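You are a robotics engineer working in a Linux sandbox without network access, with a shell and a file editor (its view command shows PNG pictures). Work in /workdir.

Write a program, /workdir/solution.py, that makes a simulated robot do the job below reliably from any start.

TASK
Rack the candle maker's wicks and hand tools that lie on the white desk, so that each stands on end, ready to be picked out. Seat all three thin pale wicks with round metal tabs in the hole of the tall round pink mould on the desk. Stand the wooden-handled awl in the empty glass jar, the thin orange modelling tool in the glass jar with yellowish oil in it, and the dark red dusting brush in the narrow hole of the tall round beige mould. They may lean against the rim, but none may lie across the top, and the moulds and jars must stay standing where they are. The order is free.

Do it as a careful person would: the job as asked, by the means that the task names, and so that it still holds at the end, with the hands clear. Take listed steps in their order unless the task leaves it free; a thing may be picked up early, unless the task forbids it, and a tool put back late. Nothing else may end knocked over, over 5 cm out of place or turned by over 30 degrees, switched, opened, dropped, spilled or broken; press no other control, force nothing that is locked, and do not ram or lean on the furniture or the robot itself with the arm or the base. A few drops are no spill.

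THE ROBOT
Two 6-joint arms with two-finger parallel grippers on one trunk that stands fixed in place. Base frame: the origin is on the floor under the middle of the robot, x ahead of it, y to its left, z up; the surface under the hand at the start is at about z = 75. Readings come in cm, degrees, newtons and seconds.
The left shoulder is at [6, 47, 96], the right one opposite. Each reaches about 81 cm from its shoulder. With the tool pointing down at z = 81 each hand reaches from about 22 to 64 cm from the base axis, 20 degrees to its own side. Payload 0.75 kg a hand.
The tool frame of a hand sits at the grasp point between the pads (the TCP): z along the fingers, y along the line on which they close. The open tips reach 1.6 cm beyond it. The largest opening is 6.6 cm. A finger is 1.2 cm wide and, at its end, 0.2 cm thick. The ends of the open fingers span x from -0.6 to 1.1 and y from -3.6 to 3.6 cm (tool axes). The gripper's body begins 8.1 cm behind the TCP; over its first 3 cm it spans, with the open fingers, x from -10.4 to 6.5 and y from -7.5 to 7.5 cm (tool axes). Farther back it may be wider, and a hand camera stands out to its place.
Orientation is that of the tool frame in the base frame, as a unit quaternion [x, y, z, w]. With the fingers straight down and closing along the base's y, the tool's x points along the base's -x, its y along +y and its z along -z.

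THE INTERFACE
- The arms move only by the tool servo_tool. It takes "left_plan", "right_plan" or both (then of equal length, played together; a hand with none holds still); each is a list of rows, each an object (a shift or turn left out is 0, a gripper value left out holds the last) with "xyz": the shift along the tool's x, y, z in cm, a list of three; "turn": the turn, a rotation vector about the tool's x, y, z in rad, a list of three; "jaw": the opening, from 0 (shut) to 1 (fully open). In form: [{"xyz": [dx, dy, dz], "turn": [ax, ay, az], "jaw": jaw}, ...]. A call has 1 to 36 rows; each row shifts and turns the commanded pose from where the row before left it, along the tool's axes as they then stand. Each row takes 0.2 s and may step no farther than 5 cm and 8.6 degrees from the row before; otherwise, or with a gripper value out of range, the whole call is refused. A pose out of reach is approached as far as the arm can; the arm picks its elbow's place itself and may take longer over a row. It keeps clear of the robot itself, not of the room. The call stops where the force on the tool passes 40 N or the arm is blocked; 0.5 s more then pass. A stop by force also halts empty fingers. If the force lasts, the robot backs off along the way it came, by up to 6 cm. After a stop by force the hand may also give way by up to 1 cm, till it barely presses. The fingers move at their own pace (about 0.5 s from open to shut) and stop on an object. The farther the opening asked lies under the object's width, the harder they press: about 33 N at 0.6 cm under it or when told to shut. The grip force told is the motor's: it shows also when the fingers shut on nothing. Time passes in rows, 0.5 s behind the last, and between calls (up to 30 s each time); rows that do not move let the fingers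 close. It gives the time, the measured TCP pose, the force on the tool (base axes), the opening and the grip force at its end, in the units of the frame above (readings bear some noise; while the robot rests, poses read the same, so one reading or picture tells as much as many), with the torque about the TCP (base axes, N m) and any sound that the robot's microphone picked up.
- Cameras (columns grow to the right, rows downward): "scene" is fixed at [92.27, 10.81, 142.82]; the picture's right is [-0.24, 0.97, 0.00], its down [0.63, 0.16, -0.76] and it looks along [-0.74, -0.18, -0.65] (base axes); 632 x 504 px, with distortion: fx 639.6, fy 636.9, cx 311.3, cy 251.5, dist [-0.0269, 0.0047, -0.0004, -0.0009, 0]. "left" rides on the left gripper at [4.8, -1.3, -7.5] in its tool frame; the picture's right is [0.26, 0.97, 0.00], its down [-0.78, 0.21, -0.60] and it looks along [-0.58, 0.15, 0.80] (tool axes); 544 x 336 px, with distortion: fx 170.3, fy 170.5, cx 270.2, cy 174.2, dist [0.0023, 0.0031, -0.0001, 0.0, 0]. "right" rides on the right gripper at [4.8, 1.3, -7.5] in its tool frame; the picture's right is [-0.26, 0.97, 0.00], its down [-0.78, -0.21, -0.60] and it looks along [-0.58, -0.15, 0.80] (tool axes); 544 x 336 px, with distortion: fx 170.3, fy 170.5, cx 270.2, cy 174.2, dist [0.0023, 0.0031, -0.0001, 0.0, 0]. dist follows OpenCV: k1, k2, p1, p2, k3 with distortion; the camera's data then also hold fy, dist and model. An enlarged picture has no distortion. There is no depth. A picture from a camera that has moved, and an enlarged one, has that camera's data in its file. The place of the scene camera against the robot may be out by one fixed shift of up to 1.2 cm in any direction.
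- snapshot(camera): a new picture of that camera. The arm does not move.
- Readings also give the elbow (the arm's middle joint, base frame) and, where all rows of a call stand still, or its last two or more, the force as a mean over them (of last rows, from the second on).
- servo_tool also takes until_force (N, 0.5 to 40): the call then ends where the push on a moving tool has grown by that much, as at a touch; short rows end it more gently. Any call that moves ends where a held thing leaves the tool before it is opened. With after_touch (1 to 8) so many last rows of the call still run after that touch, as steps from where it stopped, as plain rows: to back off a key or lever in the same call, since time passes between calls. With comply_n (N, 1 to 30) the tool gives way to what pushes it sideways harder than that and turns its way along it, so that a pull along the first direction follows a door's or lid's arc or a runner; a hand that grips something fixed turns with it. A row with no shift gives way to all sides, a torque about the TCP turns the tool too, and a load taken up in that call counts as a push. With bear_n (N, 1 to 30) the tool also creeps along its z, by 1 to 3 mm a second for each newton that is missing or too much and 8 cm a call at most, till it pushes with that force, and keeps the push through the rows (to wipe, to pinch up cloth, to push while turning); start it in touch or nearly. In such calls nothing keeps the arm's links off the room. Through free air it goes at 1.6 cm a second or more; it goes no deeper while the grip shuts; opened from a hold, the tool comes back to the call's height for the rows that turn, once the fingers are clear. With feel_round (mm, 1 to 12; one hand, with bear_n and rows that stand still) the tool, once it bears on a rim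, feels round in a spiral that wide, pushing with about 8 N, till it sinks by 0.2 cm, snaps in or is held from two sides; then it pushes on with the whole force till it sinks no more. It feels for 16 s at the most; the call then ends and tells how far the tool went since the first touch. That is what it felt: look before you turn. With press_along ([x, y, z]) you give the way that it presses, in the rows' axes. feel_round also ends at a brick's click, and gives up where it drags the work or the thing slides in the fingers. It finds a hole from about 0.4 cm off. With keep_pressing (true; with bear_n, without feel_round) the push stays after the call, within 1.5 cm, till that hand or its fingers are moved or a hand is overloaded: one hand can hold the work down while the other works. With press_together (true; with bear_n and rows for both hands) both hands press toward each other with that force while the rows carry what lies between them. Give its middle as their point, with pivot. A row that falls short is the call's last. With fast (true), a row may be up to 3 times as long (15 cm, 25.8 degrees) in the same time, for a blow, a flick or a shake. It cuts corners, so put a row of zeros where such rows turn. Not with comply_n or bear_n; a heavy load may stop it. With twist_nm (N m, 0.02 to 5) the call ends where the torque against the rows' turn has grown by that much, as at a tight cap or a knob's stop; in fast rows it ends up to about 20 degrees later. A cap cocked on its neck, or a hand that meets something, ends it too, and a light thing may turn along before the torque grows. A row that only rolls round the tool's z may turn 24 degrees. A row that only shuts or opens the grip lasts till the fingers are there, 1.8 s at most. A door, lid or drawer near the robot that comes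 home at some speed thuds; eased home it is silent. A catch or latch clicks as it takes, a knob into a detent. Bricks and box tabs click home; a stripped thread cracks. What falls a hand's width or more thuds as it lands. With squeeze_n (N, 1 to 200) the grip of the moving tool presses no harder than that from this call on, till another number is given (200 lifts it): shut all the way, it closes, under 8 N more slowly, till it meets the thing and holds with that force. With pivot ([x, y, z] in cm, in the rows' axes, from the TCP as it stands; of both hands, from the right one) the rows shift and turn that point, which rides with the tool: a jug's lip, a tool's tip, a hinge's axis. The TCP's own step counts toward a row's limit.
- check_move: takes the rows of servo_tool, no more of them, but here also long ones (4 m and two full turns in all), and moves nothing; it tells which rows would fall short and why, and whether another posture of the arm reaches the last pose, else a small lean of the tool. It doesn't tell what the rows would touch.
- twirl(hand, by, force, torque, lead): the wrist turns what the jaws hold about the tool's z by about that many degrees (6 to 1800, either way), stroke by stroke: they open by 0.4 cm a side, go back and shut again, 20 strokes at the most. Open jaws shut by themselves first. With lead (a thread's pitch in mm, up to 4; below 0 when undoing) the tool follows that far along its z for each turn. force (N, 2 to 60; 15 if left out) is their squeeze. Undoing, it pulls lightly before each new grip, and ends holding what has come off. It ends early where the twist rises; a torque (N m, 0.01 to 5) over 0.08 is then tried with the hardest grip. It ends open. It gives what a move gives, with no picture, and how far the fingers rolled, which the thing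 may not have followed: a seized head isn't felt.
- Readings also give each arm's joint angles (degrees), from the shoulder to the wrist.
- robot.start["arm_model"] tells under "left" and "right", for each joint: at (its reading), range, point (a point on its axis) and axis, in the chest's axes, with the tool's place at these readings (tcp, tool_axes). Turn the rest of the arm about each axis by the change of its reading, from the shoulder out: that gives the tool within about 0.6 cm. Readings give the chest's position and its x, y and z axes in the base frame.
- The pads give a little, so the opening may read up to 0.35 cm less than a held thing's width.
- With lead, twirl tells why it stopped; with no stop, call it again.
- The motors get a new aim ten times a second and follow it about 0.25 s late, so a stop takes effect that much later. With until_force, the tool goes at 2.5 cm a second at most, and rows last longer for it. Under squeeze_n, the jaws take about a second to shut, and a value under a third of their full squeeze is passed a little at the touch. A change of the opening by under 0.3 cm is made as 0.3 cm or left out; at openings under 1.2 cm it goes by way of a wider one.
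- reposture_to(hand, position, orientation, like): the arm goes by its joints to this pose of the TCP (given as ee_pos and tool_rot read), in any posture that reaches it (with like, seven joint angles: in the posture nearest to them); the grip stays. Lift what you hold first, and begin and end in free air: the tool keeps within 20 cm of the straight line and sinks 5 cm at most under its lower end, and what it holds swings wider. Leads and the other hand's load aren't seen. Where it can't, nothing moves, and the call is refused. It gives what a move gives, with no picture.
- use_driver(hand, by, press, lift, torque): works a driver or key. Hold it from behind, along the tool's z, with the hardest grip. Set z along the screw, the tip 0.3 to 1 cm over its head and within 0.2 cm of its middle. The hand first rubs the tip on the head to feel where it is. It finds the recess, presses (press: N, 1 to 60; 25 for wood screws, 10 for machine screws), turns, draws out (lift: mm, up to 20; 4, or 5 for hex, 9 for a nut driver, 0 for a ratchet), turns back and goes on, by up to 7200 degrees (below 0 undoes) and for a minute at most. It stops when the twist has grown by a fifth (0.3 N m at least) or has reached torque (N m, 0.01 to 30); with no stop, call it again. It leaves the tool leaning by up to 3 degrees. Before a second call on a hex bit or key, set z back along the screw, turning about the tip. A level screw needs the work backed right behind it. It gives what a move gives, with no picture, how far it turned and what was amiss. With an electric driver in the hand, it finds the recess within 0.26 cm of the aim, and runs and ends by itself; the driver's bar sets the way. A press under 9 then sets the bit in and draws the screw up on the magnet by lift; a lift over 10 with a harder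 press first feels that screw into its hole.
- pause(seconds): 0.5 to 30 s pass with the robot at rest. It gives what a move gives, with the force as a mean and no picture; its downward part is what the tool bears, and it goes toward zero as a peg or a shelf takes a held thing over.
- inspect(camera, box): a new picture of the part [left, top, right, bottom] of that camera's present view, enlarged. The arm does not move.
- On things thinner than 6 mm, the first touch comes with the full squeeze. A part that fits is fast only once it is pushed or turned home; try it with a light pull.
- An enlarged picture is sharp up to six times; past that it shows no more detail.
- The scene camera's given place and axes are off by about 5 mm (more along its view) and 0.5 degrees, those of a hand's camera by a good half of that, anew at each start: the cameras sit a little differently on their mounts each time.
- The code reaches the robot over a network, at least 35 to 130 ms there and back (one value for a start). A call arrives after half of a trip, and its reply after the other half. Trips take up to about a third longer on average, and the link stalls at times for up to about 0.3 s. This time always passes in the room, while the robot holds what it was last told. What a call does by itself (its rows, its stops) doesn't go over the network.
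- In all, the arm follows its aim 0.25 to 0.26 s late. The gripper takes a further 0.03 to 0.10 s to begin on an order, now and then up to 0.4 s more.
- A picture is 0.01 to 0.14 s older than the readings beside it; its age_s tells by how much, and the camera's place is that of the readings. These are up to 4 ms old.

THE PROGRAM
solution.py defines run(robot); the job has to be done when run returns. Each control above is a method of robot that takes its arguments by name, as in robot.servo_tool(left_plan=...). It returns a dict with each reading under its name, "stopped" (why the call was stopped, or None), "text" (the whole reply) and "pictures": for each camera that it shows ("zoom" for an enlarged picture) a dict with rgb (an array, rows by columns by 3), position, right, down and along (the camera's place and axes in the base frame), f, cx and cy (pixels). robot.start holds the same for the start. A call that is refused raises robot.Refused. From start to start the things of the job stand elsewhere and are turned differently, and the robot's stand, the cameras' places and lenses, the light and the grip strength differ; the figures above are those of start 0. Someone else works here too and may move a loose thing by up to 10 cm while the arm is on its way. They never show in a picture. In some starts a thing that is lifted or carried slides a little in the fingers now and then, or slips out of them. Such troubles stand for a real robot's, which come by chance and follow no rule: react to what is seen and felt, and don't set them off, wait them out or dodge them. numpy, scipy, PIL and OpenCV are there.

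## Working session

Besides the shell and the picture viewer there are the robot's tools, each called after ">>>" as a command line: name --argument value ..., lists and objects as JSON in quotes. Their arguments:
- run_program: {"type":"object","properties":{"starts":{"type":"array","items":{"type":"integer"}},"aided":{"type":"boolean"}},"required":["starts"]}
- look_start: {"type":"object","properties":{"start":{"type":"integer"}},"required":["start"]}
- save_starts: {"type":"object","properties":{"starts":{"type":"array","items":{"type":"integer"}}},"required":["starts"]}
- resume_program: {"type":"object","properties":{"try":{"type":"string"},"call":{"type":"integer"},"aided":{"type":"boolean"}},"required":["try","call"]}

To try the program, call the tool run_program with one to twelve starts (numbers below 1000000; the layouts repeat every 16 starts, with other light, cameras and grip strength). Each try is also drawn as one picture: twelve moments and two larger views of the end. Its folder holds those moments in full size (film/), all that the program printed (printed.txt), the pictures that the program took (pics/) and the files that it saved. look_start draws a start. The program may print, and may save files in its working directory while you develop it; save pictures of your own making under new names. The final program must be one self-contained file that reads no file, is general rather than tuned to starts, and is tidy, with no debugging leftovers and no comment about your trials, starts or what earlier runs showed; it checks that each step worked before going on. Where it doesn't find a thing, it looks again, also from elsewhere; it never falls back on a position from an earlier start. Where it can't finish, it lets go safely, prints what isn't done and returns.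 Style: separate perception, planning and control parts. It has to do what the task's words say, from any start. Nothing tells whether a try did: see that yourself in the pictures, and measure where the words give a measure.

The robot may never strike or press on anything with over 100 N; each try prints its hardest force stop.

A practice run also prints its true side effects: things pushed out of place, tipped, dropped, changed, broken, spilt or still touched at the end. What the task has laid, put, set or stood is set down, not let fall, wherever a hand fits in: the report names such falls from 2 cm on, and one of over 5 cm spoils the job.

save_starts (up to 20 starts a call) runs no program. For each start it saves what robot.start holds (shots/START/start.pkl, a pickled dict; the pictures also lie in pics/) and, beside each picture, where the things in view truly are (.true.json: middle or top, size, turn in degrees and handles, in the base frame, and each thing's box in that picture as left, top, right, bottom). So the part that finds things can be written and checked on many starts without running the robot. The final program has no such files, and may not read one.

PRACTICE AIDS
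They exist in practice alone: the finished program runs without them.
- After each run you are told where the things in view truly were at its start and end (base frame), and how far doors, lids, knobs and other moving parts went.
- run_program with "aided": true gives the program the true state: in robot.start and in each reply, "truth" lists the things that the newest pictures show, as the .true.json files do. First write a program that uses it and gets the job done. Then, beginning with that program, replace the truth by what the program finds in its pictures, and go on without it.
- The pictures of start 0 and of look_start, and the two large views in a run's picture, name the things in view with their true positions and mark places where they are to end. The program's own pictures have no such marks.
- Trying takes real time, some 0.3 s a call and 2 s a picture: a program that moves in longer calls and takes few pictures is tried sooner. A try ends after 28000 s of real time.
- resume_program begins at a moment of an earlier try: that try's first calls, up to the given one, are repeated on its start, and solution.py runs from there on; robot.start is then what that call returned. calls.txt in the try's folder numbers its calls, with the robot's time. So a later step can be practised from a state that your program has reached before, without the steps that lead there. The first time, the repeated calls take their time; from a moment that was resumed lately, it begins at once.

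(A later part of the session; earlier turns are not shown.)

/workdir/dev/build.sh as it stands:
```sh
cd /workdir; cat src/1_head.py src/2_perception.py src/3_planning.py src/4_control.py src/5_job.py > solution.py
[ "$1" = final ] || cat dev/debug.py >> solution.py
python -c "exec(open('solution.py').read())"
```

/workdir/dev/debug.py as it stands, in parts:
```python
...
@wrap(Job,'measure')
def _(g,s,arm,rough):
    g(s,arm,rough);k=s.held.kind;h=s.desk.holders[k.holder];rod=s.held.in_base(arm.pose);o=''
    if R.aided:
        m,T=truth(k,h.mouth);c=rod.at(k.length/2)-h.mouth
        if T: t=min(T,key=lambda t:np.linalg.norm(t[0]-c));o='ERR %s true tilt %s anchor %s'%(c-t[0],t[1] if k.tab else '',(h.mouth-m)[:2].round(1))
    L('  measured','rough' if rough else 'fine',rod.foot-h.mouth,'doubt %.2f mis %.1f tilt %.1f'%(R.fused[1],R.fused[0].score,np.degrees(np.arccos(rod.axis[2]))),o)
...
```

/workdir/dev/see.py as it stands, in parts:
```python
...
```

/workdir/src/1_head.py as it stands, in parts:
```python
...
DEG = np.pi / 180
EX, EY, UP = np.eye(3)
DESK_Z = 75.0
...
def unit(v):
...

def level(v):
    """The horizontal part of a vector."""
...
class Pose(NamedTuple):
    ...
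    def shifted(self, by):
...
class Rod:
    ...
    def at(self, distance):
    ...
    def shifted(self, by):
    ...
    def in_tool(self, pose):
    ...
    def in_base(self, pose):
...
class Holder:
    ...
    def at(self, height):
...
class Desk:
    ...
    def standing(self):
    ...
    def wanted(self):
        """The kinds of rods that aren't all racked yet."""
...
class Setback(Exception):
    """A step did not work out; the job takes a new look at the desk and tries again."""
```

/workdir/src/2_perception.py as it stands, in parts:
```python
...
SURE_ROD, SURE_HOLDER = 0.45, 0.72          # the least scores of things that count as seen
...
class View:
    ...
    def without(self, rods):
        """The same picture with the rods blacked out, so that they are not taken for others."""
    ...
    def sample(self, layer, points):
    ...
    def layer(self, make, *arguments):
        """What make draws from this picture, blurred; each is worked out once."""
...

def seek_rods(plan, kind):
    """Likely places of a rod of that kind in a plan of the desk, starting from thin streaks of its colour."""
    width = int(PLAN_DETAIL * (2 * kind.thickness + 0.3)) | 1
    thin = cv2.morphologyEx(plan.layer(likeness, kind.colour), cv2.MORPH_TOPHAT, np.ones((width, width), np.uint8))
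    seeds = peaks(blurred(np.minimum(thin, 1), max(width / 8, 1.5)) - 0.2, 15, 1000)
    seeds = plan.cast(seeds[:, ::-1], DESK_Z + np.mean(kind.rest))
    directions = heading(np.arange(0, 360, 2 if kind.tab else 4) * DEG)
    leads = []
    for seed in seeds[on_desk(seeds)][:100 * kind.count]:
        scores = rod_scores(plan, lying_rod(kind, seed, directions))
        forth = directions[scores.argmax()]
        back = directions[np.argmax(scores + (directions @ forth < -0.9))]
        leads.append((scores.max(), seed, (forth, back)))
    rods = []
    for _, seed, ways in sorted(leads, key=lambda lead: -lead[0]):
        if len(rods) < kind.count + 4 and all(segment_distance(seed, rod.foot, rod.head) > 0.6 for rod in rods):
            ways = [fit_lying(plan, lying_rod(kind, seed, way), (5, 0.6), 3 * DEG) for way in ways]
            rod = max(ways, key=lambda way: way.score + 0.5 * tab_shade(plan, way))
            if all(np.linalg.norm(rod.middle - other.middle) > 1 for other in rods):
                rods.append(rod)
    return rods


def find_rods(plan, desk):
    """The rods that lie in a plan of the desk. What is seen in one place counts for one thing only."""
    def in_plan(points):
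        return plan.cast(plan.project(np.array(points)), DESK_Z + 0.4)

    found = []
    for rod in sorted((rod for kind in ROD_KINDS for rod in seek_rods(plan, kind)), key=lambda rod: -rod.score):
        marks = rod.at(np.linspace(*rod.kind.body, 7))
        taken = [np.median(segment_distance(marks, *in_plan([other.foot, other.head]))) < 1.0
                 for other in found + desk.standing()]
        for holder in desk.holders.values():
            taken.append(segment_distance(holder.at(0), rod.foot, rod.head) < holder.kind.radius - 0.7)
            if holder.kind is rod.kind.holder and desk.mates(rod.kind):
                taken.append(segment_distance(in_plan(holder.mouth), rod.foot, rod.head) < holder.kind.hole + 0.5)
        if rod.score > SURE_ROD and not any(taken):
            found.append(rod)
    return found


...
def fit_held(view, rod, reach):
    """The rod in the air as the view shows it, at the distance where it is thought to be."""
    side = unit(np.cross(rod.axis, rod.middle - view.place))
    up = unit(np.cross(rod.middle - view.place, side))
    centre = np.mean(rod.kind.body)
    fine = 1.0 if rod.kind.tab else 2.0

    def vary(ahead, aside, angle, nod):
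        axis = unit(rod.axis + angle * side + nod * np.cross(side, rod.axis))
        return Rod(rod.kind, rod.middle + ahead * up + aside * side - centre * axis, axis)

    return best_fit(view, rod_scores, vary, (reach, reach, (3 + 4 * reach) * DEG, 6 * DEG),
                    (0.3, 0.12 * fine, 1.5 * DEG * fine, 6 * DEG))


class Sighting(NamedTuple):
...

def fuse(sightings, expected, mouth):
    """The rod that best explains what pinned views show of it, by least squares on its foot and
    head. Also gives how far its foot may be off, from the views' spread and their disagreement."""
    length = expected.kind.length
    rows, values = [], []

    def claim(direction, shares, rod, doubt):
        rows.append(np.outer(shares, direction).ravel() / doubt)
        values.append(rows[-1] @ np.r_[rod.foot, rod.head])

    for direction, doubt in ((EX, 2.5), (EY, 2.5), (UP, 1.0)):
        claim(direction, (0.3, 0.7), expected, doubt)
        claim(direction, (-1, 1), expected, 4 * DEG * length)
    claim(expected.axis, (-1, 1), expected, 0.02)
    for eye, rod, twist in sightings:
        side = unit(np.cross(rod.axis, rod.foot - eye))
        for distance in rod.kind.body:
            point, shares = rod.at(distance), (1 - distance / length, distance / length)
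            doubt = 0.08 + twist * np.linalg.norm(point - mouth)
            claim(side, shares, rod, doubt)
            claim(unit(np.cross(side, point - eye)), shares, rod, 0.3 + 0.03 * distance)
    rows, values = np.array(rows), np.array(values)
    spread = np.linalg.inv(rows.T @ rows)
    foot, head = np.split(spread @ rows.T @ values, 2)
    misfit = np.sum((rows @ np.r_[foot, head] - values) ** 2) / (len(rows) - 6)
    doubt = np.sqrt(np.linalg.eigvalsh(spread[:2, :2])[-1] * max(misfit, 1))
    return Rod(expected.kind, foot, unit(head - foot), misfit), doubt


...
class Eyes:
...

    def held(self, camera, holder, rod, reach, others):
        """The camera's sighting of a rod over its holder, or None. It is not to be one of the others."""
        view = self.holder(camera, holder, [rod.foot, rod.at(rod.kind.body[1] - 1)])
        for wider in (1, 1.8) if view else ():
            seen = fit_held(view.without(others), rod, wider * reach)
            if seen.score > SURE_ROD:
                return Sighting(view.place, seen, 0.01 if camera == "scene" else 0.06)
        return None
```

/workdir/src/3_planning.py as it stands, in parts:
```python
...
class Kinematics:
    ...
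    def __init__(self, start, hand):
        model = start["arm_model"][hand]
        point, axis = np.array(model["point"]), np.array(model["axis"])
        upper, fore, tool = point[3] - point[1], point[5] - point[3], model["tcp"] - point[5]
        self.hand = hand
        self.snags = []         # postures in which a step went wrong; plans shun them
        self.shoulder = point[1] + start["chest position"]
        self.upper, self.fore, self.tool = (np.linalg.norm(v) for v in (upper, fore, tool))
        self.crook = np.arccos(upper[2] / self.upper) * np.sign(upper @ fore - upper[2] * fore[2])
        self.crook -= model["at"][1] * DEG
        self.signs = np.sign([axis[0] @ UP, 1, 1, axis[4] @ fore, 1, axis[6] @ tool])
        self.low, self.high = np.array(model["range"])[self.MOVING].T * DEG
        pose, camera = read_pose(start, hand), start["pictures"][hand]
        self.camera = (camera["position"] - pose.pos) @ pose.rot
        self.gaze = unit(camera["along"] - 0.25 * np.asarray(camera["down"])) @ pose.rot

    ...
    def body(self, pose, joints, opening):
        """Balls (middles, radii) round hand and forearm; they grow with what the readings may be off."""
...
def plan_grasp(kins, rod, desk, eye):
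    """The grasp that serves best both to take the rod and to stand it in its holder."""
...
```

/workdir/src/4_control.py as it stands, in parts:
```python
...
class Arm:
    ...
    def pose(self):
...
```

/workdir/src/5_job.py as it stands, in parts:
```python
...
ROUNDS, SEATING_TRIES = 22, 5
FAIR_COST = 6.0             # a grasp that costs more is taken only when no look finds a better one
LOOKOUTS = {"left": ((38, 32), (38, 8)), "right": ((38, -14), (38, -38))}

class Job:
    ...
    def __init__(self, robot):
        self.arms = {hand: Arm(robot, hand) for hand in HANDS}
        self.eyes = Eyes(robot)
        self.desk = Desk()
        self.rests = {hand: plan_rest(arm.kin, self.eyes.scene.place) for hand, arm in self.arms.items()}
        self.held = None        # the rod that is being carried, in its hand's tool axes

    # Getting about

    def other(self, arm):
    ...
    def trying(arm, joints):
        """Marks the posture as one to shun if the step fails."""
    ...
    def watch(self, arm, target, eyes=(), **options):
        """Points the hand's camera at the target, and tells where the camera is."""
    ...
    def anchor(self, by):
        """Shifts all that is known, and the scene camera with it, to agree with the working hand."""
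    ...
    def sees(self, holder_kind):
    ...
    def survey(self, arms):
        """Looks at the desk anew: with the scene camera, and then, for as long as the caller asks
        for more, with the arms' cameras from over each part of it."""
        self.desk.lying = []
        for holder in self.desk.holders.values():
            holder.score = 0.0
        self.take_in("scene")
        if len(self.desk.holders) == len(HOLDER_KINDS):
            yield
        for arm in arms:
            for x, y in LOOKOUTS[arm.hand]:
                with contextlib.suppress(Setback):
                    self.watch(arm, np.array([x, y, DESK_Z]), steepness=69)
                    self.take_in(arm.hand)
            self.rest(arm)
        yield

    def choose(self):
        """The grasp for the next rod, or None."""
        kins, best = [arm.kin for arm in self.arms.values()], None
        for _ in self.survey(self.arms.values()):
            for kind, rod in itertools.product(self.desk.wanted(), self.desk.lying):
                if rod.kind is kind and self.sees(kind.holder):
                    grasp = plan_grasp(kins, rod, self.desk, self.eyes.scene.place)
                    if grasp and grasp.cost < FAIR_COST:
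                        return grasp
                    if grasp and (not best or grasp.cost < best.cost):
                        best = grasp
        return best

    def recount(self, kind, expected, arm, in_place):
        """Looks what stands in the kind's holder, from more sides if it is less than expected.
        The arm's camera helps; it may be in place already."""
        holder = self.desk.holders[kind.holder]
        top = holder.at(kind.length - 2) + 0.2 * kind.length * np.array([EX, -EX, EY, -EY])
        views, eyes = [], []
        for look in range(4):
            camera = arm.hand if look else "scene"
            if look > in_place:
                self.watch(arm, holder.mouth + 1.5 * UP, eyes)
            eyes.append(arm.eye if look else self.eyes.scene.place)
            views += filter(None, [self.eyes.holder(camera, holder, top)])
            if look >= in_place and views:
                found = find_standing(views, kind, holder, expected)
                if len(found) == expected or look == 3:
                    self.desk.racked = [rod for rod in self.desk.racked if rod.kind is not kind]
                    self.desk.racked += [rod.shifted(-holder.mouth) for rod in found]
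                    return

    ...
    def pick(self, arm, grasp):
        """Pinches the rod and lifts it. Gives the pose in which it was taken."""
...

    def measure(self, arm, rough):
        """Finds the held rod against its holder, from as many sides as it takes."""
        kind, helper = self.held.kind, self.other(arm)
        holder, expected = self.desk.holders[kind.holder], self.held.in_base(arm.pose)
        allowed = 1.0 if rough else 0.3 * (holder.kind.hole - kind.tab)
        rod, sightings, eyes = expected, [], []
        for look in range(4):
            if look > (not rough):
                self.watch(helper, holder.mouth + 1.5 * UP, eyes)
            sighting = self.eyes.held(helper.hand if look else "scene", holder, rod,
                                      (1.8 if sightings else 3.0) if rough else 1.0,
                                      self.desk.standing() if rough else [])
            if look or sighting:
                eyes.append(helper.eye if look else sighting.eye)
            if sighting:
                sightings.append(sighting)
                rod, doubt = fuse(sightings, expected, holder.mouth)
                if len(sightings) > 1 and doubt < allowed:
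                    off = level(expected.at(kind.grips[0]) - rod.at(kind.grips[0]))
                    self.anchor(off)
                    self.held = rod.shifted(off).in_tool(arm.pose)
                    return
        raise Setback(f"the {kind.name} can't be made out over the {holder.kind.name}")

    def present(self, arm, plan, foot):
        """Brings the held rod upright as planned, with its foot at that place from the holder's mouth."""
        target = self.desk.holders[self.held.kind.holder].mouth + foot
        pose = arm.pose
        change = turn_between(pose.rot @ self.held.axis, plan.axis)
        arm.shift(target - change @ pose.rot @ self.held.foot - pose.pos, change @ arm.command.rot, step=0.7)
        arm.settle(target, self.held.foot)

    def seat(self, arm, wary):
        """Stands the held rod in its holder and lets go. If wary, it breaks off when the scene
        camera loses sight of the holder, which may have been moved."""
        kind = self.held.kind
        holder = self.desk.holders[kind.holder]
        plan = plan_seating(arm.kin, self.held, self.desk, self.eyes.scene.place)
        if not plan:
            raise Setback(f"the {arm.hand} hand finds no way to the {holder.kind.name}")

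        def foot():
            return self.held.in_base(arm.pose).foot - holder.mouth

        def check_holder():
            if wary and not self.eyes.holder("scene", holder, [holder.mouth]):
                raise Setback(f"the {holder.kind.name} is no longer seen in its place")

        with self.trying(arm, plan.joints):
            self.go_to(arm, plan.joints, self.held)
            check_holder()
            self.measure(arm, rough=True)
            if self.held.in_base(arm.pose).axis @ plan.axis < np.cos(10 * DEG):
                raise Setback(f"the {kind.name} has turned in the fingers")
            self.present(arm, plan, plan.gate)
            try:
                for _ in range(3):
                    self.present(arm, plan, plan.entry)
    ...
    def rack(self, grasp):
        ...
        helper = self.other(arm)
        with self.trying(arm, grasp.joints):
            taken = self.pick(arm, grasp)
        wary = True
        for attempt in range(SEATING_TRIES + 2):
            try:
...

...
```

View /workdir/tmp/a.png

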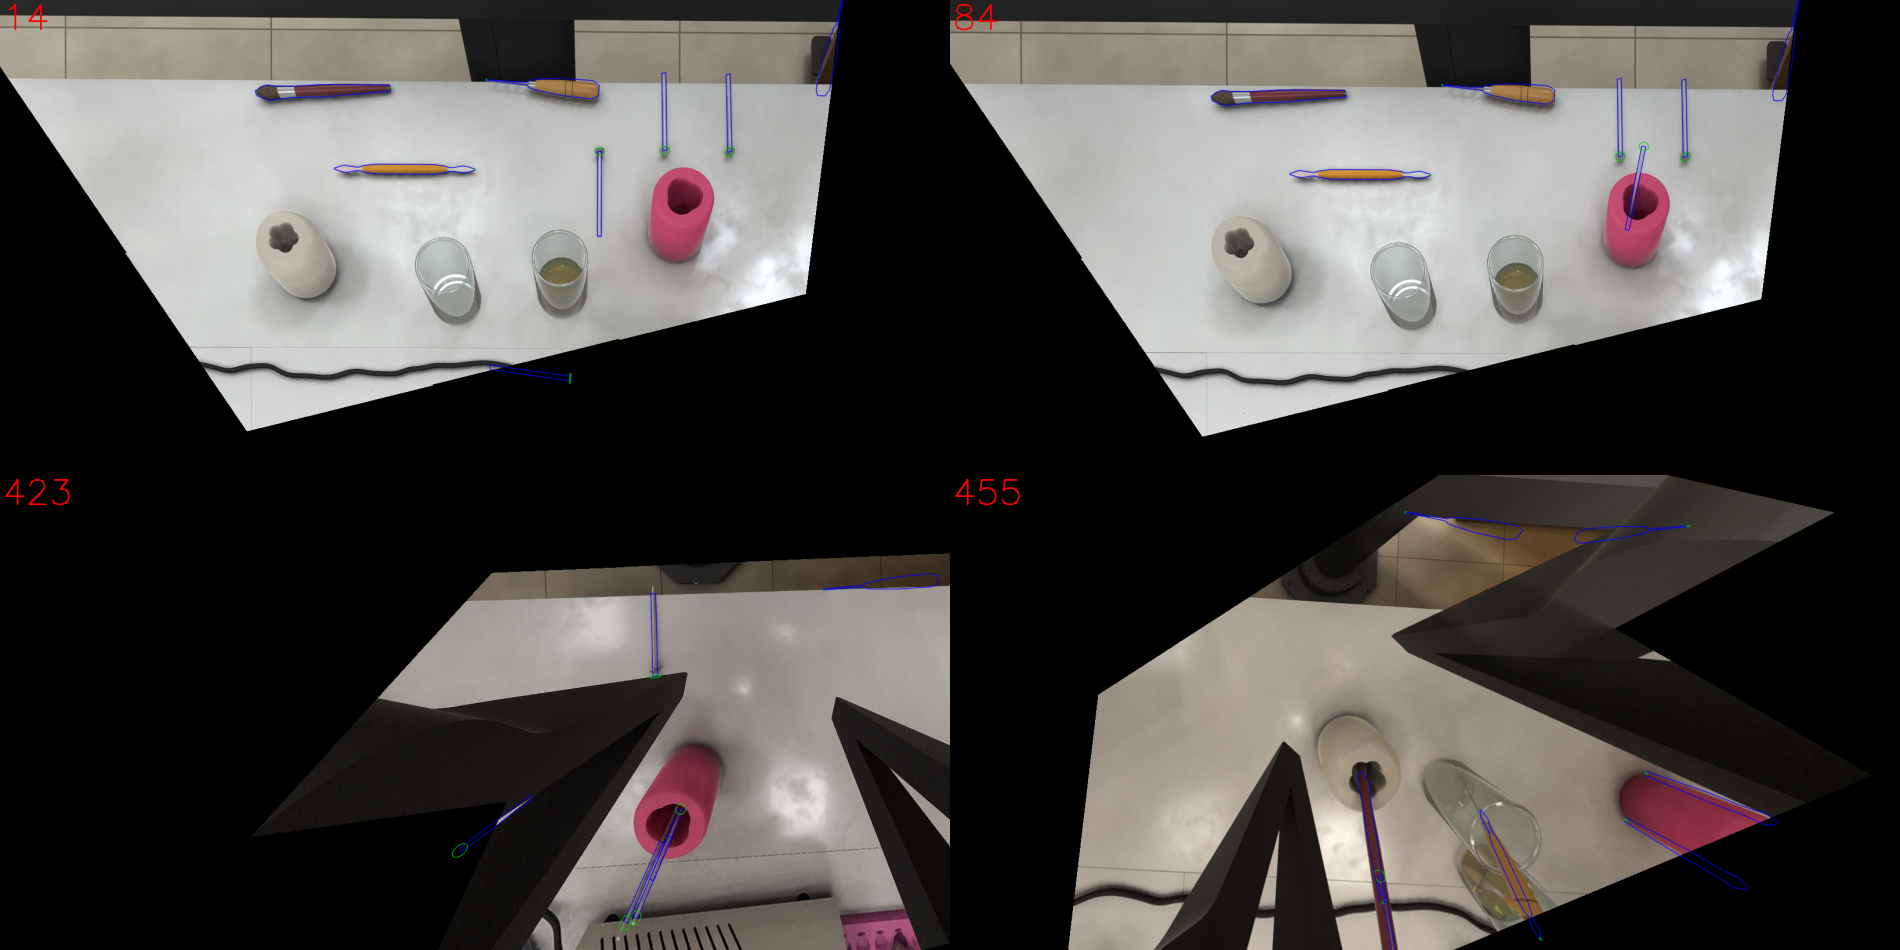

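```bash
cd /workdir && python - <<'F'
s=open('src/2_perception.py').read()
s=s.replace('''        if rod.score > SURE_ROD and not any(taken):''','''        if rod.score > SURE_ROD and desk_share(plan, rod) > 0.3 and not any(taken):''')
s=s.replace('''def seek_rods(''','''def desk_share(view, rod):
    """How much of what is beside a lying rod looks like the white desk."""
    aside = (rod.kind.thickness / 2 + 0.8) * np.cross(UP, rod.axis)
    spots = rod.at(np.linspace(0, rod.kind.length, 12)) + np.array([[aside], [-aside]])
    bright, red, yellow = view.sample(view.layer(tones), spots).T
    return np.mean((bright > -0.6) & (np.hypot(red, yellow) < 0.13))


def seek_rods(''')
a=s.index('    def held(self')
s=s[:a].rstrip()+'\n\n\n'
s=s.replace('''def fuse(sightings''','''def sight_held(view, rod, reach, twist):
    """What a pinned view shows of a rod in the air, or None. If need be, it is sought farther off."""
    for wider in (1, 1.8):
        seen = fit_held(view, rod, wider * reach)
        if seen.score > SURE_ROD:
            return Sighting(view.place, seen, twist)
    return None


def fuse(sightings''')
s=s.replace("(reach, reach, (3 + 4 * reach) * DEG, 6 * DEG)","(max(reach, 2.0), reach, (5 + 3 * reach) * DEG, 6 * DEG)")
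open('src/2_perception.py','w').write(s)

s=open('src/3_planning.py').read()
s=s.replace('''        self.gaze = unit(camera["along"] - 0.25 * np.asarray(camera["down"])) @ pose.rot''','''        self.gaze = unit(camera["along"] - 0.4 * np.asarray(camera["down"])) @ pose.rot     # past the fingers''')
open('src/3_planning.py','w').write(s)

s=open('src/5_job.py').read()
s=s.replace('''FAIR_COST = 6.0             # a grasp that costs more is taken only when no look finds a better one
LOOKOUTS = {"left": ((38, 32), (38, 8)), "right": ((38, -14), (38, -38))}''','''FAIR_COST = 8.0             # a rod whose grasp costs more waits for the others
LOOKOUTS = ((36, 36), (50, 22), (34, 12), (46, -2))     # for the left hand; the right one's are opposite''')
s=s.replace('''            for x, y in LOOKOUTS[arm.hand]:
                with contextlib.suppress(Setback):
                    self.watch(arm, np.array([x, y, DESK_Z]), steepness=69)''','''            for x, y in LOOKOUTS:
                with contextlib.suppress(Setback):
                    self.watch(arm, np.array([x, y if arm.hand == "left" else -y, DESK_Z]), steepness=69)''')
a=s.index('    def choose');b=s.index('    def recount')
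s=s[:a]+'''    def choose(self):
        """The grasp for the next rod, or None. After several misses, every camera has its say first."""
        kins, best = [arm.kin for arm in self.arms.values()], None
        for _ in self.survey(self.arms.values()):
            best = None
            for kind, rod in itertools.product(self.desk.wanted(), self.desk.lying):
                if rod.kind is kind and self.sees(kind.holder) and not (best and best.cost < FAIR_COST):
                    grasp = plan_grasp(kins, rod, self.desk, self.eyes.scene.place)
                    best = min(filter(None, (best, grasp)), key=lambda each: each.cost, default=None)
            if best and self.misses < 3:
                break
        return best

'''+s[b:]
s=s.replace('''in its hand's tool axes
''','''in its hand's tool axes
        self.misses = 0         # picks that have failed in a row
''')
s=s.replace('''        with self.trying(arm, grasp.joints):
            taken = self.pick(arm, grasp)
        wary = True
''','''        self.misses += 1
        with self.trying(arm, grasp.joints):
            taken = self.pick(arm, grasp)
        self.misses, wary = 0, True
''')
a=s.index('    def measure');b=s.index('    def present')
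s=s[:a]+'''    def measure(self, arm, wary, rough):
        """Finds the held rod against its holder, from as many sides as it takes. If wary, it breaks
        off when the scene camera loses sight of the holder, which may have been moved."""
        kind, helper = self.held.kind, self.other(arm)
        holder, expected = self.desk.holders[kind.holder], self.held.in_base(arm.pose)
        allowed = 1.0 if rough else 0.3 * (holder.kind.hole - kind.tab)
        rod, sightings, eyes = expected, [], []
        for look in range(4):
            if look > (0 if rough else 1):
                self.watch(helper, holder.mouth + 2.5 * UP, eyes)
            view = self.eyes.holder(helper.hand if look else "scene", holder, [rod.foot, rod.at(kind.body[1] - 2)])
            if wary and not look and not view:
                raise Setback(f"the {holder.kind.name} is no longer seen in its place")
            sighting = view and sight_held(view.without(self.desk.standing() if rough else []), rod,
                                           3.0 if rough else 1.2, 0.05 if look else 0.01)
            if look or sighting:
                eyes.append(helper.eye if look else view.place)
            if sighting:
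                sightings.append(sighting)
                rod, doubt = fuse(sightings, expected, holder.mouth)
                if len(sightings) > 1 and doubt < allowed:
                    off = level(expected.at(kind.grips[0]) - rod.at(kind.grips[0]))
                    self.anchor(off)
                    self.held = rod.shifted(off).in_tool(arm.pose)
                    return
        raise Setback(f"the {kind.name} can't be made out over the {holder.kind.name}")

'''+s[b:]
s=s.replace('''        """Stands the held rod in its holder and lets go. If wary, it breaks off when the scene
        camera loses sight of the holder, which may have been moved."""''','''        """Stands the held rod in its holder and lets go."""''')
s=s.replace('''        def check_holder():
            if wary and not self.eyes.holder("scene", holder, [holder.mouth]):
                raise Setback(f"the {holder.kind.name} is no longer seen in its place")

''','').replace('''                    check_holder()
''','').replace('''            check_holder()
''','').replace("self.measure(arm, rough","self.measure(arm, wary, rough").replace("holder.mouth + 1.5 * UP","holder.mouth + 2.5 * UP")
open('src/5_job.py','w').write(s)
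s=open('dev/debug.py').read()
s=s.replace("def _(g,s,arm,rough):\n    g(s,arm,rough)","def _(g,s,arm,wary,rough):\n    g(s,arm,wary,rough)")
open('dev/debug.py','w').write(s)
F
sh dev/build.sh
```

```text
(no output)
```

>>> run_program --starts '[1,2,5,7,10,12,14,9]' --aided true

```text
start 1: the program ran to its end; ended at 380 s after 484 calls; force stops 0; side effects: none; picture: runs/015_start1/film.png
truly, at the start (base frame, cm): tabbed wick middle [27.0, 20.0, 75.3], turned -90.0 degrees; tall pink tulip mould middle [41.9, 21.0, 78.0], turned 91.0 degrees; tabbed wick middle [37.0, 12.0, 75.4], turned -90.0 degrees; tabbed wick middle [27.0, 28.0, 75.3], turned -90.0 degrees; wooden awl middle [31.7, 2.8, 75.7], turned -167.0 degrees; empty candle jar middle [47.0, 4.4, 78.4], turned 73.0 degrees; orange modelling tool middle [28.0, -10.8, 75.5], turned -57.0 degrees; empty candle jar middle [54.5, 15.9, 78.4], turned -12.0 degrees; dusting brush middle [29.8, -34.3, 75.6], turned -67.0 degrees; tall rosebud mould middle [40.1, -15.8, 78.0], turned -93.0 degrees; warming plate middle [68.8, 26.3, 80.4], turned -88.0 degrees
truly, at the end (base frame, cm): tabbed wick middle [41.3, 20.6, 82.0], turned 172.0 degrees; tall pink tulip mould middle [41.9, 21.0, 78.0], turned 91.0 degrees; tabbed wick middle [42.8, 20.9, 82.0], turned -161.0 degrees; tabbed wick middle [41.7, 22.0, 82.0], turned -154.0 degrees; wooden awl middle [48.9, 4.6, 81.8], turned -180.0 degrees; empty candle jar middle [47.0, 4.4, 78.4], turned 73.0 degrees; orange modelling tool middle [56.7, 17.6, 82.4], turned -143.0 degrees; empty candle jar middle [54.5, 15.9, 78.4], turned -12.0 degrees; dusting brush middle [43.8, -13.9, 84.8], turned 27.0 degrees; tall rosebud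 mould middle [40.1, -15.8, 78.0], turned -93.0 degrees; small weighing cup middle [16.5, 67.5, 77.3], turned -90.0 degrees
truly, parts that move: fan button slides from 0 (shut) to 2 (open) mm: -0 at the start, -0 to -0 on the way, -0 at the end; fan rotor turns from 0 (shut) to 360 (open) degrees: 0 at the start, 0 to 0 on the way, 0 at the end; wick case lid turns from 0 (shut) to 125 (open) degrees: -0 at the start, -0 to -0 on the way, -0 at the end; dial turns from 0 (shut) to 355 (open) degrees: 0 at the start, 0 to 0 on the way, 0 at the end
All wicks and tools stand in their holders.

start 2: the program ran to its end; ended at 374 s after 500 calls; force stops 0; side effects: none; picture: runs/015_start2/film.png
truly, at the start (base frame, cm): tabbed wick middle [27.0, 20.0, 75.3], turned -90.0 degrees; tall pink tulip mould middle [52.3, 21.1, 78.0], turned 78.0 degrees; tabbed wick middle [37.0, 12.0, 75.4], turned -90.0 degrees; tabbed wick middle [27.0, 28.0, 75.3], turned -90.0 degrees; wooden awl middle [32.2, 3.8, 75.7], turned 133.0 degrees; empty candle jar middle [44.0, -1.0, 78.4], turned -90.0 degrees; orange modelling tool middle [44.2, -7.6, 75.5], turned -6.0 degrees; empty candle jar middle [54.2, 8.1, 78.4], turned -179.0 degrees; dusting brush middle [36.0, -34.2, 75.6], turned -111.0 degrees; tall rosebud mould middle [44.9, -20.0, 78.0], turned 107.0 degrees; warming plate cord middle [59.9, -24.0, 75.7]; warming plate middle [68.8, 26.3, 80.4], turned -88.0 degrees
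truly, at the end (base frame, cm): tabbed wick middle [52.6, 20.4, 82.0], turned -175.0 degrees; tall pink tulip mould middle [52.3, 21.1, 78.0], turned 78.0 degrees; tabbed wick middle [52.7, 21.8, 82.0], turned -124.0 degrees; tabbed wick middle [50.5, 21.0, 81.9], turned -135.0 degrees; wooden awl middle [45.5, -1.3, 81.2], turned 177.0 degrees; empty candle jar middle [44.0, -1.0, 78.4], turned -90.0 degrees; orange modelling tool middle [44.2, -7.6, 75.5], turned -6.0 degrees; empty candle jar middle [54.2, 8.1, 78.4], turned -179.0 degrees; dusting brush middle [43.7, -23.8, 84.8], turned -106.0 degrees; tall rosebud mould middle [44.9, -20.0, 78.0], turned 107.0 degrees
truly, parts that move: fan button slides from 0 (shut) to 2 (open) mm: -0 at the start, -0 to -0 on the way, -0 at the end; fan rotor turns from 0 (shut) to 360 (open) degrees: 0 at the start, 0 to 0 on the way, 0 at the end; dial turns from 0 (shut) to 355 (open) degrees: 0 at the start, 0 to 0 on the way, 0 at the end; wick case lid turns from 0 (shut) to 125 (open) degrees: -0 at the start, -0 to -0 on the way, -0 at the end; warming plate minus key slides from 0 (shut) to 2 (open) mm: -0 at the start, -0 to -0 on the way, -0 at the end; warming plate plus key slides from 0 (shut) to 2 (open) mm: -0 at the start, -0 to -0 on the way, -0 at the end; red warming plate switch turns from -10 (shut) to 10 (open) degrees: -10 at the start, -10 to -10 on the way, -10 at the end
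Not done: 1 modelling tool not seen standing in the jar with oil.

start 5: the program ran to its end; ended at 492 s after 602 calls; force stops 1, the hardest at 40 N; side effects: none; picture: runs/015_start5/film.png
truly, at the start (base frame, cm): tabbed wick middle [27.0, 30.0, 75.3], turned -90.0 degrees; tall pink tulip mould middle [53.3, 32.2, 78.0], turned 34.0 degrees; tabbed wick middle [37.0, 22.0, 75.4], turned -90.0 degrees; tabbed wick middle [27.0, 38.0, 75.3], turned -90.0 degrees; wooden awl middle [31.3, 14.0, 75.7], turned 172.0 degrees; empty candle jar middle [48.2, 6.4, 78.4], turned 43.0 degrees; orange modelling tool middle [31.2, 3.7, 75.5], turned -162.0 degrees; empty candle jar middle [49.4, 20.5, 78.4], turned 178.0 degrees; dusting brush middle [32.3, -28.5, 75.6], turned -91.0 degrees; tall rosebud mould middle [51.0, -5.7, 78.0], turned 12.0 degrees
truly, at the end (base frame, cm): tabbed wick middle [53.5, 31.5, 82.0], turned -164.0 degrees; tall pink tulip mould middle [53.3, 32.2, 78.0], turned 34.0 degrees; tabbed wick middle [53.4, 33.0, 82.0], turned -59.0 degrees; tabbed wick middle [57.6, 41.4, 75.4], turned 149.0 degrees; wooden awl middle [49.7, 6.4, 81.2], turned 175.0 degrees; empty candle jar middle [48.2, 6.4, 78.4], turned 43.0 degrees; orange modelling tool middle [52.1, 20.4, 82.4], turned -1.0 degrees; empty candle jar middle [49.4, 20.5, 78.4], turned 178.0 degrees; dusting brush middle [54.9, -6.5, 84.8], turned -9.0 degrees; tall rosebud mould middle [51.0, -5.7, 78.0], turned 12.0 degrees
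truly, parts that move: fan button slides from 0 (shut) to 2 (open) mm: -0 at the start, -0 to -0 on the way, -0 at the end; fan rotor turns from 0 (shut) to 360 (open) degrees: 0 at the start, 0 to 0 on the way, 0 at the end; dial turns from 0 (shut) to 355 (open) degrees: 0 at the start, 0 to 0 on the way, 0 at the end
Trying again: stopped in row 1 (left hand): the force on the tool passed its limit at 40 N (the readings are fTrying again: the pink mould is no longer seen in its place
Trying again: the left arm fell short of its aim
All wicks and tools stand in their holders.

start 7: the program ran to its end; ended at 476 s after 632 calls; force stops 0; side effects: none; picture: runs/015_start7/film.png
truly, at the start (base frame, cm): tabbed wick middle [27.0, 25.0, 75.3], turned -90.0 degrees; tall pink tulip mould middle [42.8, 28.1, 78.0], turned -115.0 degrees; tabbed wick middle [37.0, 17.0, 75.4], turned -90.0 degrees; tabbed wick middle [27.0, 33.0, 75.3], turned -90.0 degrees; wooden awl middle [24.6, -6.9, 75.7], turned -93.0 degrees; empty candle jar middle [44.0, 4.0, 78.4], turned -90.0 degrees; orange modelling tool middle [36.3, -10.9, 75.5], turned -85.0 degrees; empty candle jar middle [51.2, 13.6, 78.4], turned -160.0 degrees; dusting brush middle [41.4, -32.5, 75.6], turned -86.0 degrees; tall rosebud mould middle [47.6, -9.2, 78.0], turned -177.0 degrees; warming plate cord middle [59.9, -19.0, 75.7]
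truly, at the end (base frame, cm): tabbed wick middle [41.8, 29.7, 81.5], turned 24.0 degrees; tall pink tulip mould middle [42.8, 28.1, 78.0], turned -115.0 degrees; tabbed wick middle [42.9, 30.0, 81.8], turned 128.0 degrees; tabbed wick middle [43.6, 27.4, 82.0], turned -14.0 degrees; wooden awl middle [45.5, 4.2, 81.2], turned 174.0 degrees; empty candle jar middle [44.0, 4.0, 78.4], turned -90.0 degrees; orange modelling tool middle [53.9, 13.5, 82.4], turned 179.0 degrees; empty candle jar middle [51.2, 13.6, 78.4], turned -160.0 degrees; dusting brush middle [51.7, -9.3, 84.8], turned -2.0 degrees; tall rosebud mould middle [47.6, -9.2, 78.0], turned -177.0 degrees
truly, parts that move: fan button slides from 0 (shut) to 2 (open) mm: -0 at the start, -0 to -0 on the way, -0 at the end; fan rotor turns from 0 (shut) to 360 (open) degrees: 0 at the start, 0 to 0 on the way, 0 at the end; dial turns from 0 (shut) to 355 (open) degrees: 0 at the start, 0 to 0 on the way, 0 at the end
Trying again: the left arm fell short of its aim
Trying again: the modelling tool caught on its way in
Trying again: the modelling tool caught on its way in
Trying again: the left arm fell short of its aim
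All wicks and tools stand in their holders.

start 10: the program ran to its end; ended at 722 s after 811 calls; force stops 0; side effects: none; picture: runs/015_start10/film.png
truly, at the start (base frame, cm): tabbed wick middle [27.0, 20.0, 75.3], turned -90.0 degrees; tall pink tulip mould middle [54.2, 23.5, 78.0], turned 104.0 degrees; tabbed wick middle [37.0, 12.0, 75.4], turned -90.0 degrees; tabbed wick middle [27.0, 28.0, 75.3], turned -90.0 degrees; wooden awl middle [26.1, -8.1, 75.7], turned -96.0 degrees; empty candle jar middle [44.0, -1.0, 78.4], turned -90.0 degrees; orange modelling tool middle [35.0, -0.3, 75.5], turned 77.0 degrees; empty candle jar middle [51.5, 13.7, 78.4], turned -111.0 degrees; dusting brush middle [40.3, -37.2, 75.6], turned -8.0 degrees; tall rosebud mould middle [52.1, -11.3, 78.0], turned -21.0 degrees; warming plate middle [68.8, 26.3, 80.4], turned -88.0 degrees
truly, at the end (base frame, cm): tabbed wick middle [54.1, 27.6, 80.0], turned -144.0 degrees; tall pink tulip mould middle [54.2, 23.5, 78.0], turned 105.0 degrees; tabbed wick middle [55.0, 23.6, 82.0], turned 57.0 degrees; tabbed wick middle [53.7, 23.1, 82.0], turned 102.0 degrees; wooden awl middle [46.1, -0.9, 82.0], turned -176.0 degrees; empty candle jar middle [44.0, -1.0, 78.4], turned -90.0 degrees; orange modelling tool middle [54.2, 14.1, 82.5], turned 1.0 degrees; empty candle jar middle [51.5, 13.7, 78.4], turned -111.0 degrees; dusting brush middle [56.3, -11.2, 84.8], turned -1.0 degrees; tall rosebud mould middle [52.1, -11.3, 78.0], turned -21.0 degrees; small weighing cup middle [16.5, 67.5, 77.3], turned -90.0 degrees
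truly, parts that move: fan button slides from 0 (shut) to 2 (open) mm: -0 at the start, -0 to -0 on the way, -0 at the end; fan rotor turns from 0 (shut) to 360 (open) degrees: 0 at the start, 0 to 0 on the way, 0 at the end; sprung tweezer leaf turns from 0 (shut) to 6 (open) degrees: -0 at the start, -0 to -0 on the way, -0 at the end; dial turns from 0 (shut) to 355 (open) degrees: 0 at the start, 0 to 0 on the way, 0 at the end; wick case lid turns from 0 (shut) to 125 (open) degrees: -0 at the start, -0 to -0 on the way, -0 at the end
Trying again: the pink mould is no longer seen in its place
Trying again: the wick can't be made out over the pink mould
Trying again: the wick can't be made out over the pink mould
Trying again: the wick can't be made out over the pink mould
Trying again: the wick can't be made out over the pink mould
Trying again: the wick is not where it was seen
All wicks and tools stand in their holders.

start 12: the program ran to its end; ended at 373 s after 449 calls; force stops 0; side effects: none; picture: runs/015_start12/film.png
truly, at the start (base frame, cm): tabbed wick middle [27.0, 20.0, 75.3], turned -90.0 degrees; tall pink tulip mould middle [43.8, 21.1, 78.0], turned 163.0 degrees; tabbed wick middle [37.0, 12.0, 75.4], turned -90.0 degrees; tabbed wick middle [27.0, 28.0, 75.3], turned -90.0 degrees; wooden awl middle [35.7, 20.9, 75.7], turned 99.0 degrees; empty candle jar middle [49.4, -3.7, 78.4], turned 95.0 degrees; orange modelling tool middle [31.0, -3.8, 75.5], turned -147.0 degrees; empty candle jar middle [53.2, 16.9, 78.4], turned -174.0 degrees; dusting brush middle [39.5, -25.5, 75.6], turned 1.0 degrees; tall rosebud mould middle [43.7, -16.6, 78.0], turned 86.0 degrees; warming plate cord middle [59.9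, -24.0, 75.7]; warming plate middle [68.8, 26.3, 80.4], turned -88.0 degrees
truly, at the end (base frame, cm): tabbed wick middle [44.5, 21.1, 82.0], turned 122.0 degrees; tall pink tulip mould middle [43.8, 21.1, 78.0], turned 163.0 degrees; tabbed wick middle [43.2, 20.7, 82.0], turned 130.0 degrees; tabbed wick middle [43.7, 22.9, 82.0], turned 108.0 degrees; wooden awl middle [50.1, -2.4, 81.2], turned -114.0 degrees; empty candle jar middle [49.4, -3.7, 78.4], turned 95.0 degrees; orange modelling tool middle [55.5, 18.4, 82.4], turned -149.0 degrees; empty candle jar middle [53.2, 16.9, 78.4], turned -174.0 degrees; dusting brush middle [45.2, -20.3, 84.8], turned -69.0 degrees; tall rosebud mould middle [43.7, -16.6, 78.0], turned 86.0 degrees; warming plate cord middle [59.9, -24.0, 75.7]
truly, parts that move: fan rotor turns from 0 (shut) to 360 (open) degrees: 0 at the start, 0 to 0 on the way, 0 at the end; fan button slides from 0 (shut) to 2 (open) mm: -0 at the start, -0 to -0 on the way, -0 at the end; wick case lid turns from 0 (shut) to 125 (open) degrees: -0 at the start, -0 to -0 on the way, -0 at the end; dial turns from 0 (shut) to 355 (open) degrees: 0 at the start, 0 to 0 on the way, 0 at the end
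All wicks and tools stand in their holders.

start 14: the program ran to its end; ended at 602 s after 792 calls; force stops 0; side effects: dusting brush on the floor; picture: runs/015_start14/film.png
truly, at the start (base frame, cm): tabbed wick middle [32.0, 20.0, 75.3], turned -90.0 degrees; tall pink tulip mould middle [52.8, 23.4, 78.0], turned 14.0 degrees; tabbed wick middle [42.0, 12.0, 75.4], turned -90.0 degrees; tabbed wick middle [32.0, 28.0, 75.3], turned -90.0 degrees; wooden awl middle [31.6, 9.7, 75.7], turned 72.0 degrees; empty candle jar middle [49.0, -4.4, 78.4], turned 74.0 degrees; orange modelling tool middle [36.3, -5.4, 75.5], turned -147.0 degrees; empty candle jar middle [56.7, 8.9, 78.4], turned -75.0 degrees; dusting brush middle [32.8, -22.5, 75.6], turned 38.0 degrees; tall rosebud mould middle [54.4, -15.4, 78.0], turned 87.0 degrees; warming plate middle [73.8, 26.3, 80.4], turned -88.0 degrees; warming plate cord middle [64.9, -24.0, 75.7]
truly, at the end (base frame, cm): tabbed wick middle [52.0, 23.6, 82.0], turned 36.0 degrees; tall pink tulip mould middle [52.8, 23.4, 78.0], turned 14.0 degrees; tabbed wick middle [53.5, 23.1, 82.0], turned 84.0 degrees; tabbed wick middle [52.8, 25.2, 82.0], turned 82.0 degrees; wooden awl middle [50.3, -5.1, 81.2], turned 167.0 degrees; empty candle jar middle [48.9, -4.4, 78.4], turned 74.0 degrees; orange modelling tool middle [57.4, 6.2, 82.5], turned 97.0 degrees; empty candle jar middle [56.7, 8.9, 78.4], turned -75.0 degrees; dusting brush middle [33.4, -17.4, 0.6], turned -87.0 degrees; tall rosebud mould middle [54.4, -15.4, 78.0], turned 87.0 degrees
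truly, parts that move: fan rotor turns from 0 (shut) to 360 (open) degrees: 0 at the start, 0 to 0 on the way, 0 at the end; fan button slides from 0 (shut) to 2 (open) mm: -0 at the start, -0 to -0 on the way, -0 at the end; red warming plate switch turns from -10 (shut) to 10 (open) degrees: -10 at the start, -10 to -10 on the way, -10 at the end; top drawer unit drawer slides from 0 (shut) to 535 (open) mm: 0 at the start, 0 to 0 on the way, 0 at the end; dial turns from 0 (shut) to 355 (open) degrees: 0 at the start, 0 to 0 on the way, 0 at the end; warming plate minus key slides from 0 (shut) to 2 (open) mm: -0 at the start, -0 to -0 on the way, -0 at the end; warming plate plus key slides from 0 (shut) to 2 (open) mm: -0 at the start, -0 to -0 on the way, -0 at the end
Trying again: stopped in row 6 (left hand): the held thing left the tool; the commanded pose is now the measurTrying again: the pink mould is no longer seen in its place
Trying again: the pink mould is no longer seen in its place
Trying again: the right arm fell short of its aim
Trying again: the awl caught on its way in
Trying again: the right arm can't go that way
Trying again: the awl caught on its way in
Trying again: the right arm can't go that way
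Trying again: the right arm fell short of its aim
Trying again: the right arm fell short of its aim
Trying again: the jaws missed the brush
Not done: 1 brush not seen standing in the beige mould.

start 9: the program ran to its end; ended at 371 s after 463 calls; force stops 0; side effects: none; picture: runs/015_start9/film.png
truly, at the start (base frame, cm): tabbed wick middle [27.0, 20.0, 75.3], turned -90.0 degrees; tall pink tulip mould middle [40.6, 23.8, 78.0], turned -111.0 degrees; tabbed wick middle [37.0, 12.0, 75.4], turned -90.0 degrees; tabbed wick middle [27.0, 28.0, 75.3], turned -90.0 degrees; wooden awl middle [28.8, 5.8, 75.7], turned -171.0 degrees; empty candle jar middle [44.0, -1.0, 78.4], turned -90.0 degrees; orange modelling tool middle [30.4, -8.0, 75.5], turned -173.0 degrees; empty candle jar middle [51.5, 12.1, 78.4], turned 102.0 degrees; dusting brush middle [35.3, -36.3, 75.6], turned -32.0 degrees; tall rosebud mould middle [50.1, -19.4, 78.0], turned 167.0 degrees
truly, at the end (base frame, cm): tabbed wick middle [39.7, 23.2, 82.0], turned -3.0 degrees; tall pink tulip mould middle [40.6, 23.8, 78.0], turned -111.0 degrees; tabbed wick middle [41.6, 25.0, 81.9], turned 176.0 degrees; tabbed wick middle [41.8, 25.4, 81.8], turned 16.0 degrees; wooden awl middle [45.7, -1.7, 81.2], turned 169.0 degrees; empty candle jar middle [44.2, -1.3, 78.4], turned -93.0 degrees; orange modelling tool middle [54.1, 11.5, 82.5], turned -6.0 degrees; empty candle jar middle [51.5, 12.1, 78.4], turned 102.0 degrees; dusting brush middle [53.9, -18.3, 84.8], turned 17.0 degrees; tall rosebud mould middle [50.1, -19.4, 78.0], turned 167.0 degrees; small weighing cup middle [16.5, 67.5, 77.3], turned -90.0 degrees
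truly, parts that move: fan button slides from 0 (shut) to 2 (open) mm: -0 at the start, -0 to -0 on the way, -0 at the end; fan rotor turns from 0 (shut) to 360 (open) degrees: 0 at the start, 0 to 0 on the way, 0 at the end; dial turns from 0 (shut) to 355 (open) degrees: 0 at the start, 0 to 0 on the way, 0 at the end
All wicks and tools stand in their holders.
```

```bash
cd /workdir && sed -n '/c8[0-9] RACK/,/RACK mod/p' runs/015_start5/out.txt | grep -v 'close\|jaws' | cut -c1-200 | head -70; tail -12 runs/015_start5/out.txt | head -4 | cut -c1-200
```

```text
 481 c580       true [ 0.2 -0.7  1. ] t0 f77.0 [0.1 0.8 1. ] t0 f77.0
 487 c594 survey scene p 1.02 [55.6 36.1] b 0.89 [53.2 -1.8] j 0.87 [51.6 24.3] e 0.74 [50.3 10.4] |
 487 c595   standing 3/3 views 1 1.02 [0.  0.9 1.1] t2 0.85 [-0.5  0.8  1.1] t2 0.47 [ 0.2 -0.6  1. ] t9
 487 c596       true [ 0.2 -0.7  1. ] t0 f77.0 [0.1 0.8 1. ] t0 f77.0
```

```bash
cd /workdir && awk '/RACK/{w=/wick/} w' runs/015_start5/out.txt | grep -v 'close\|jaws' | cut -c1-175 | tail -n +12; python dev/see.py 015_start5 "tag in ('held','stand','nopin') and 'wick' in str(args) or tag in('stand','nopin') and 'pink' in str(args)" 5 400 10:
```

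```text
  73 c83   measured rough [-0.16 -2.69  2.7 ] doubt 0.28 mis 0.3 tilt 0.6 ERR [-0.1   0.14 -0.  ] true tilt 1 anchor [0.1 1.8]
  79 c90     held 0.92 [0.08 0.07 0.08] pin 0.95 0.1
  79 c92     held 0.92 [-0.09  0.13 -0.09] pin 0.99 1.8
  79 c93   measured fine [ 0.42 -0.47  1.02] doubt 0.25 mis 0.0 tilt 0.8 ERR [ 0.06 -0.    0.02] true tilt 1 anchor [-0.   1.9]
  89 c105   feel False [ 0.   -0.06 -0.07]
  98 c112   standing 1/1 views 2 0.84 [ 0.2 -0.6  1.1] t5
  98 c113       true [ 0.2 -0.7  1. ] t0 f77.0
 103 c126 survey scene p 1.01 [53.3 34.2] b 0.96 [51.  -3.8] j 0.95 [49.3 22.3] e 0.92 [48.1  8.4] | a 1.08 [34. 16.] m 1.04 [31.  6.] b 1.01 [ 32. -25.] w 0.80 [27. 40.] w 0.
 103 c126 RACK wick [37.16 23.91 75.32] 4.1 left [ 7.8  1.  10.   0. ] [-31.  27.  96.  -6.  66. -29.]
 120 c147   feel True [-0.14  0.09  0.18]
 123 c149   seating 2.9 [-36.  24. 128. -58. -67.  23.] [ 0.    0.65 -3.9 ] away [-0.91 -0.24  0.33]
 128 c152     held 1.08 [-0.36 -2.22  0.98] pin 0.94 0.1
 132 c157     held 0.69 [0.11 0.29 0.54] pin 0.97 0.9
 132 c158   measured rough [-1.45  0.22  3.56] doubt 0.25 mis 0.2 tilt 0.4 ERR [-0.13  0.04  0.06] true tilt 0 anchor [-0.1  1.6]
 137 c163     held 1.08 [-0.02 -0.07  0.06] pin 0.96 0.0
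 137 c165     held 0.48 [-0.02 -0.15 -0.06] pin 0.88 2.1
 137 c166   measured fine [0.06 0.51 0.88] doubt 0.17 mis 0.0 tilt 1.1 ERR [-0.02 -0.19  0.08] true tilt 1 anchor [-0.1  1.9]
 149 c180   feel False [ 0.08 -0.   -0.03]
 156 c187   standing 2/2 views 2 0.59 [ 0.1 -0.8  1.1] t4 0.50 [-0.   0.6  1.1] t3
 156 c188       true [ 0.2 -0.7  1. ] t0 f77.0 [0.1 0.8 1. ] t0 f77.0
 161 c201 survey scene p 1.02 [53.2 34. ] b 0.97 [50.8 -3.9] j 0.96 [49.1 22.2] e 0.91 [47.9  8.2] | a 1.08 [34. 15.] m 1.04 [31.  5.] b 1.01 [ 32. -25.] w 0.81 [27. 40.]
 346 c445 RACK wick [27.81 37.19 75.32] 11.8 left [  7.   1. -10.   0.] [-23.  -1. 139.  -5.  51. 161.]
 366 c468   feel True [ 0.02 -0.02  0.12]
 369 c470   seating 8.2 [   5.   46.  105. -117.   90.  154.] [ 0.65  0.   -3.9 ] away [-0.47  0.82  0.33]
 375 c473   NOPIN 0.6 0.47 0.4
Trying again: the pink mould is no longer seen in its place
 381 c487 survey scene p 1.02 [54.2 31.6] b 0.90 [51.8 -6.3] j 0.87 [50.1 19.9] e 0.74 [48.9  5.9] |
 381 c487   seating 8.8 [  5.  46. 105.  63. -90. -26.] [ 0.65  0.   -3.9 ] away [-0.47  0.82  0.33]
Trying again: the left arm fell short of its aim
 390 c503 survey scene p 1.02 [54.2 31.6] b 0.89 [51.8 -6.3] j 0.87 [50.1 19.9] e 0.74 [48.9  5.9] |
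 390 c503   seating 11.2 [   5.   46.  105. -117.   90.  154.] [ 0.65  0.   -3.9 ] away [-0.47  0.82  0.33]
 398 c506   NOPIN 0.6 0.49 0.2
 406 c511     held 0.74 [ 0.65 -1.58 -0.36] pin 0.95 0.9
 418 c517     held 0.72 [-0.36  0.07  0.18] pin 0.92 2.4
 418 c518   measured rough [ 2.42 -1.14  2.44] doubt 0.41 mis 0.1 tilt 0.5 ERR [ 0.06 -0.03  0.04] true tilt 1 anchor [0.9 1.4]
 426 c526   NOPIN 0.6 0.30 0.5
 426 c528     held 0.67 [-0.3  -0.46 -1.82] pin 0.93 2.4
 438 c534     held 0.48 [-0.75  0.57 -1.  ] pin 0.88 1.7
 438 c535   measured fine [ 0.31 -0.66 -1.15] doubt 0.23 mis 0.9 tilt 3.3 ERR [ 0.01 -0.84 -2.26] true tilt 2 anchor [1.  2.4]
 442 c539   NOPIN 0.6 0.26 0.1
 442 c541     held 0.50 [-0.62 -0.67 -1.96] pin 0.93 2.1
 454 c547     held 0.52 [ 0.77 -0.27 -0.75] pin 0.99 2.0
 454 c548   measured fine [-0.01 -0.82 -1.08] doubt 0.34 mis 1.0 tilt 2.2 ERR [-0.04 -0.2   2.92] true tilt 0 anchor [1.8 3.4]
 458 c553     held 0.73 [-0.59 -0.71 -0.25] pin 0.50 0.1
 458 c555     held 0.52 [ 0.15 -0.77 -1.74] pin 0.95 2.9
 458 c556   measured fine [ 0.19 -1.03 -0.66] doubt 0.19 mis 0.9 tilt 4.1 ERR [-0.06  0.02  3.32] true tilt 0 anchor [2.3 3.9]
 471 c572   feel False [-0.01  0.06 -0.12]
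 481 c579   standing 3/3 views 2 0.81 [ 0.2 -0.6  1.1] t3 0.55 [-0.3  0.   1. ] t13 0.48 [0.1 0.3 1.1] t4
 481 c580       true [ 0.2 -0.7  1. ] t0 f77.0 [0.1 0.8 1. ] t0 f77.0
 487 c594 survey scene p 1.02 [55.6 36.1] b 0.89 [53.2 -1.8] j 0.87 [51.6 24.3] e 0.74 [50.3 10.4] |
 487 c595   standing 3/3 views 1 1.02 [0.  0.9 1.1] t2 0.85 [-0.5  0.8  1.1] t2 0.47 [ 0.2 -0.6  1. ] t9
 487 c596       true [ 0.2 -0.7  1. ] t0 f77.0 [0.1 0.8 1. ] t0 f77.0
 487 c597   standing 1/1 views 1 0.95 [2.7 0.2 0.8] t36
 487 c598       true [ 2.7 -0.1  0.6] t53 f75.3
 487 c599   standing 1/1 views 1 1.00 [0.8 1.  0.1] t25
 487 c600       true [ 1.5  0.  -0.6] t54 f75.1
 487 c601   standing 1/1 views 1 0.94 [ 3.6 -0.6  4.1] t34
 487 c602       true [ 3.9 -0.8  3.8] t52 f78.1
All wicks and tools stand in their holders.
 487 c602 end; cpu 48
19 (1272, 2000, 3)
```

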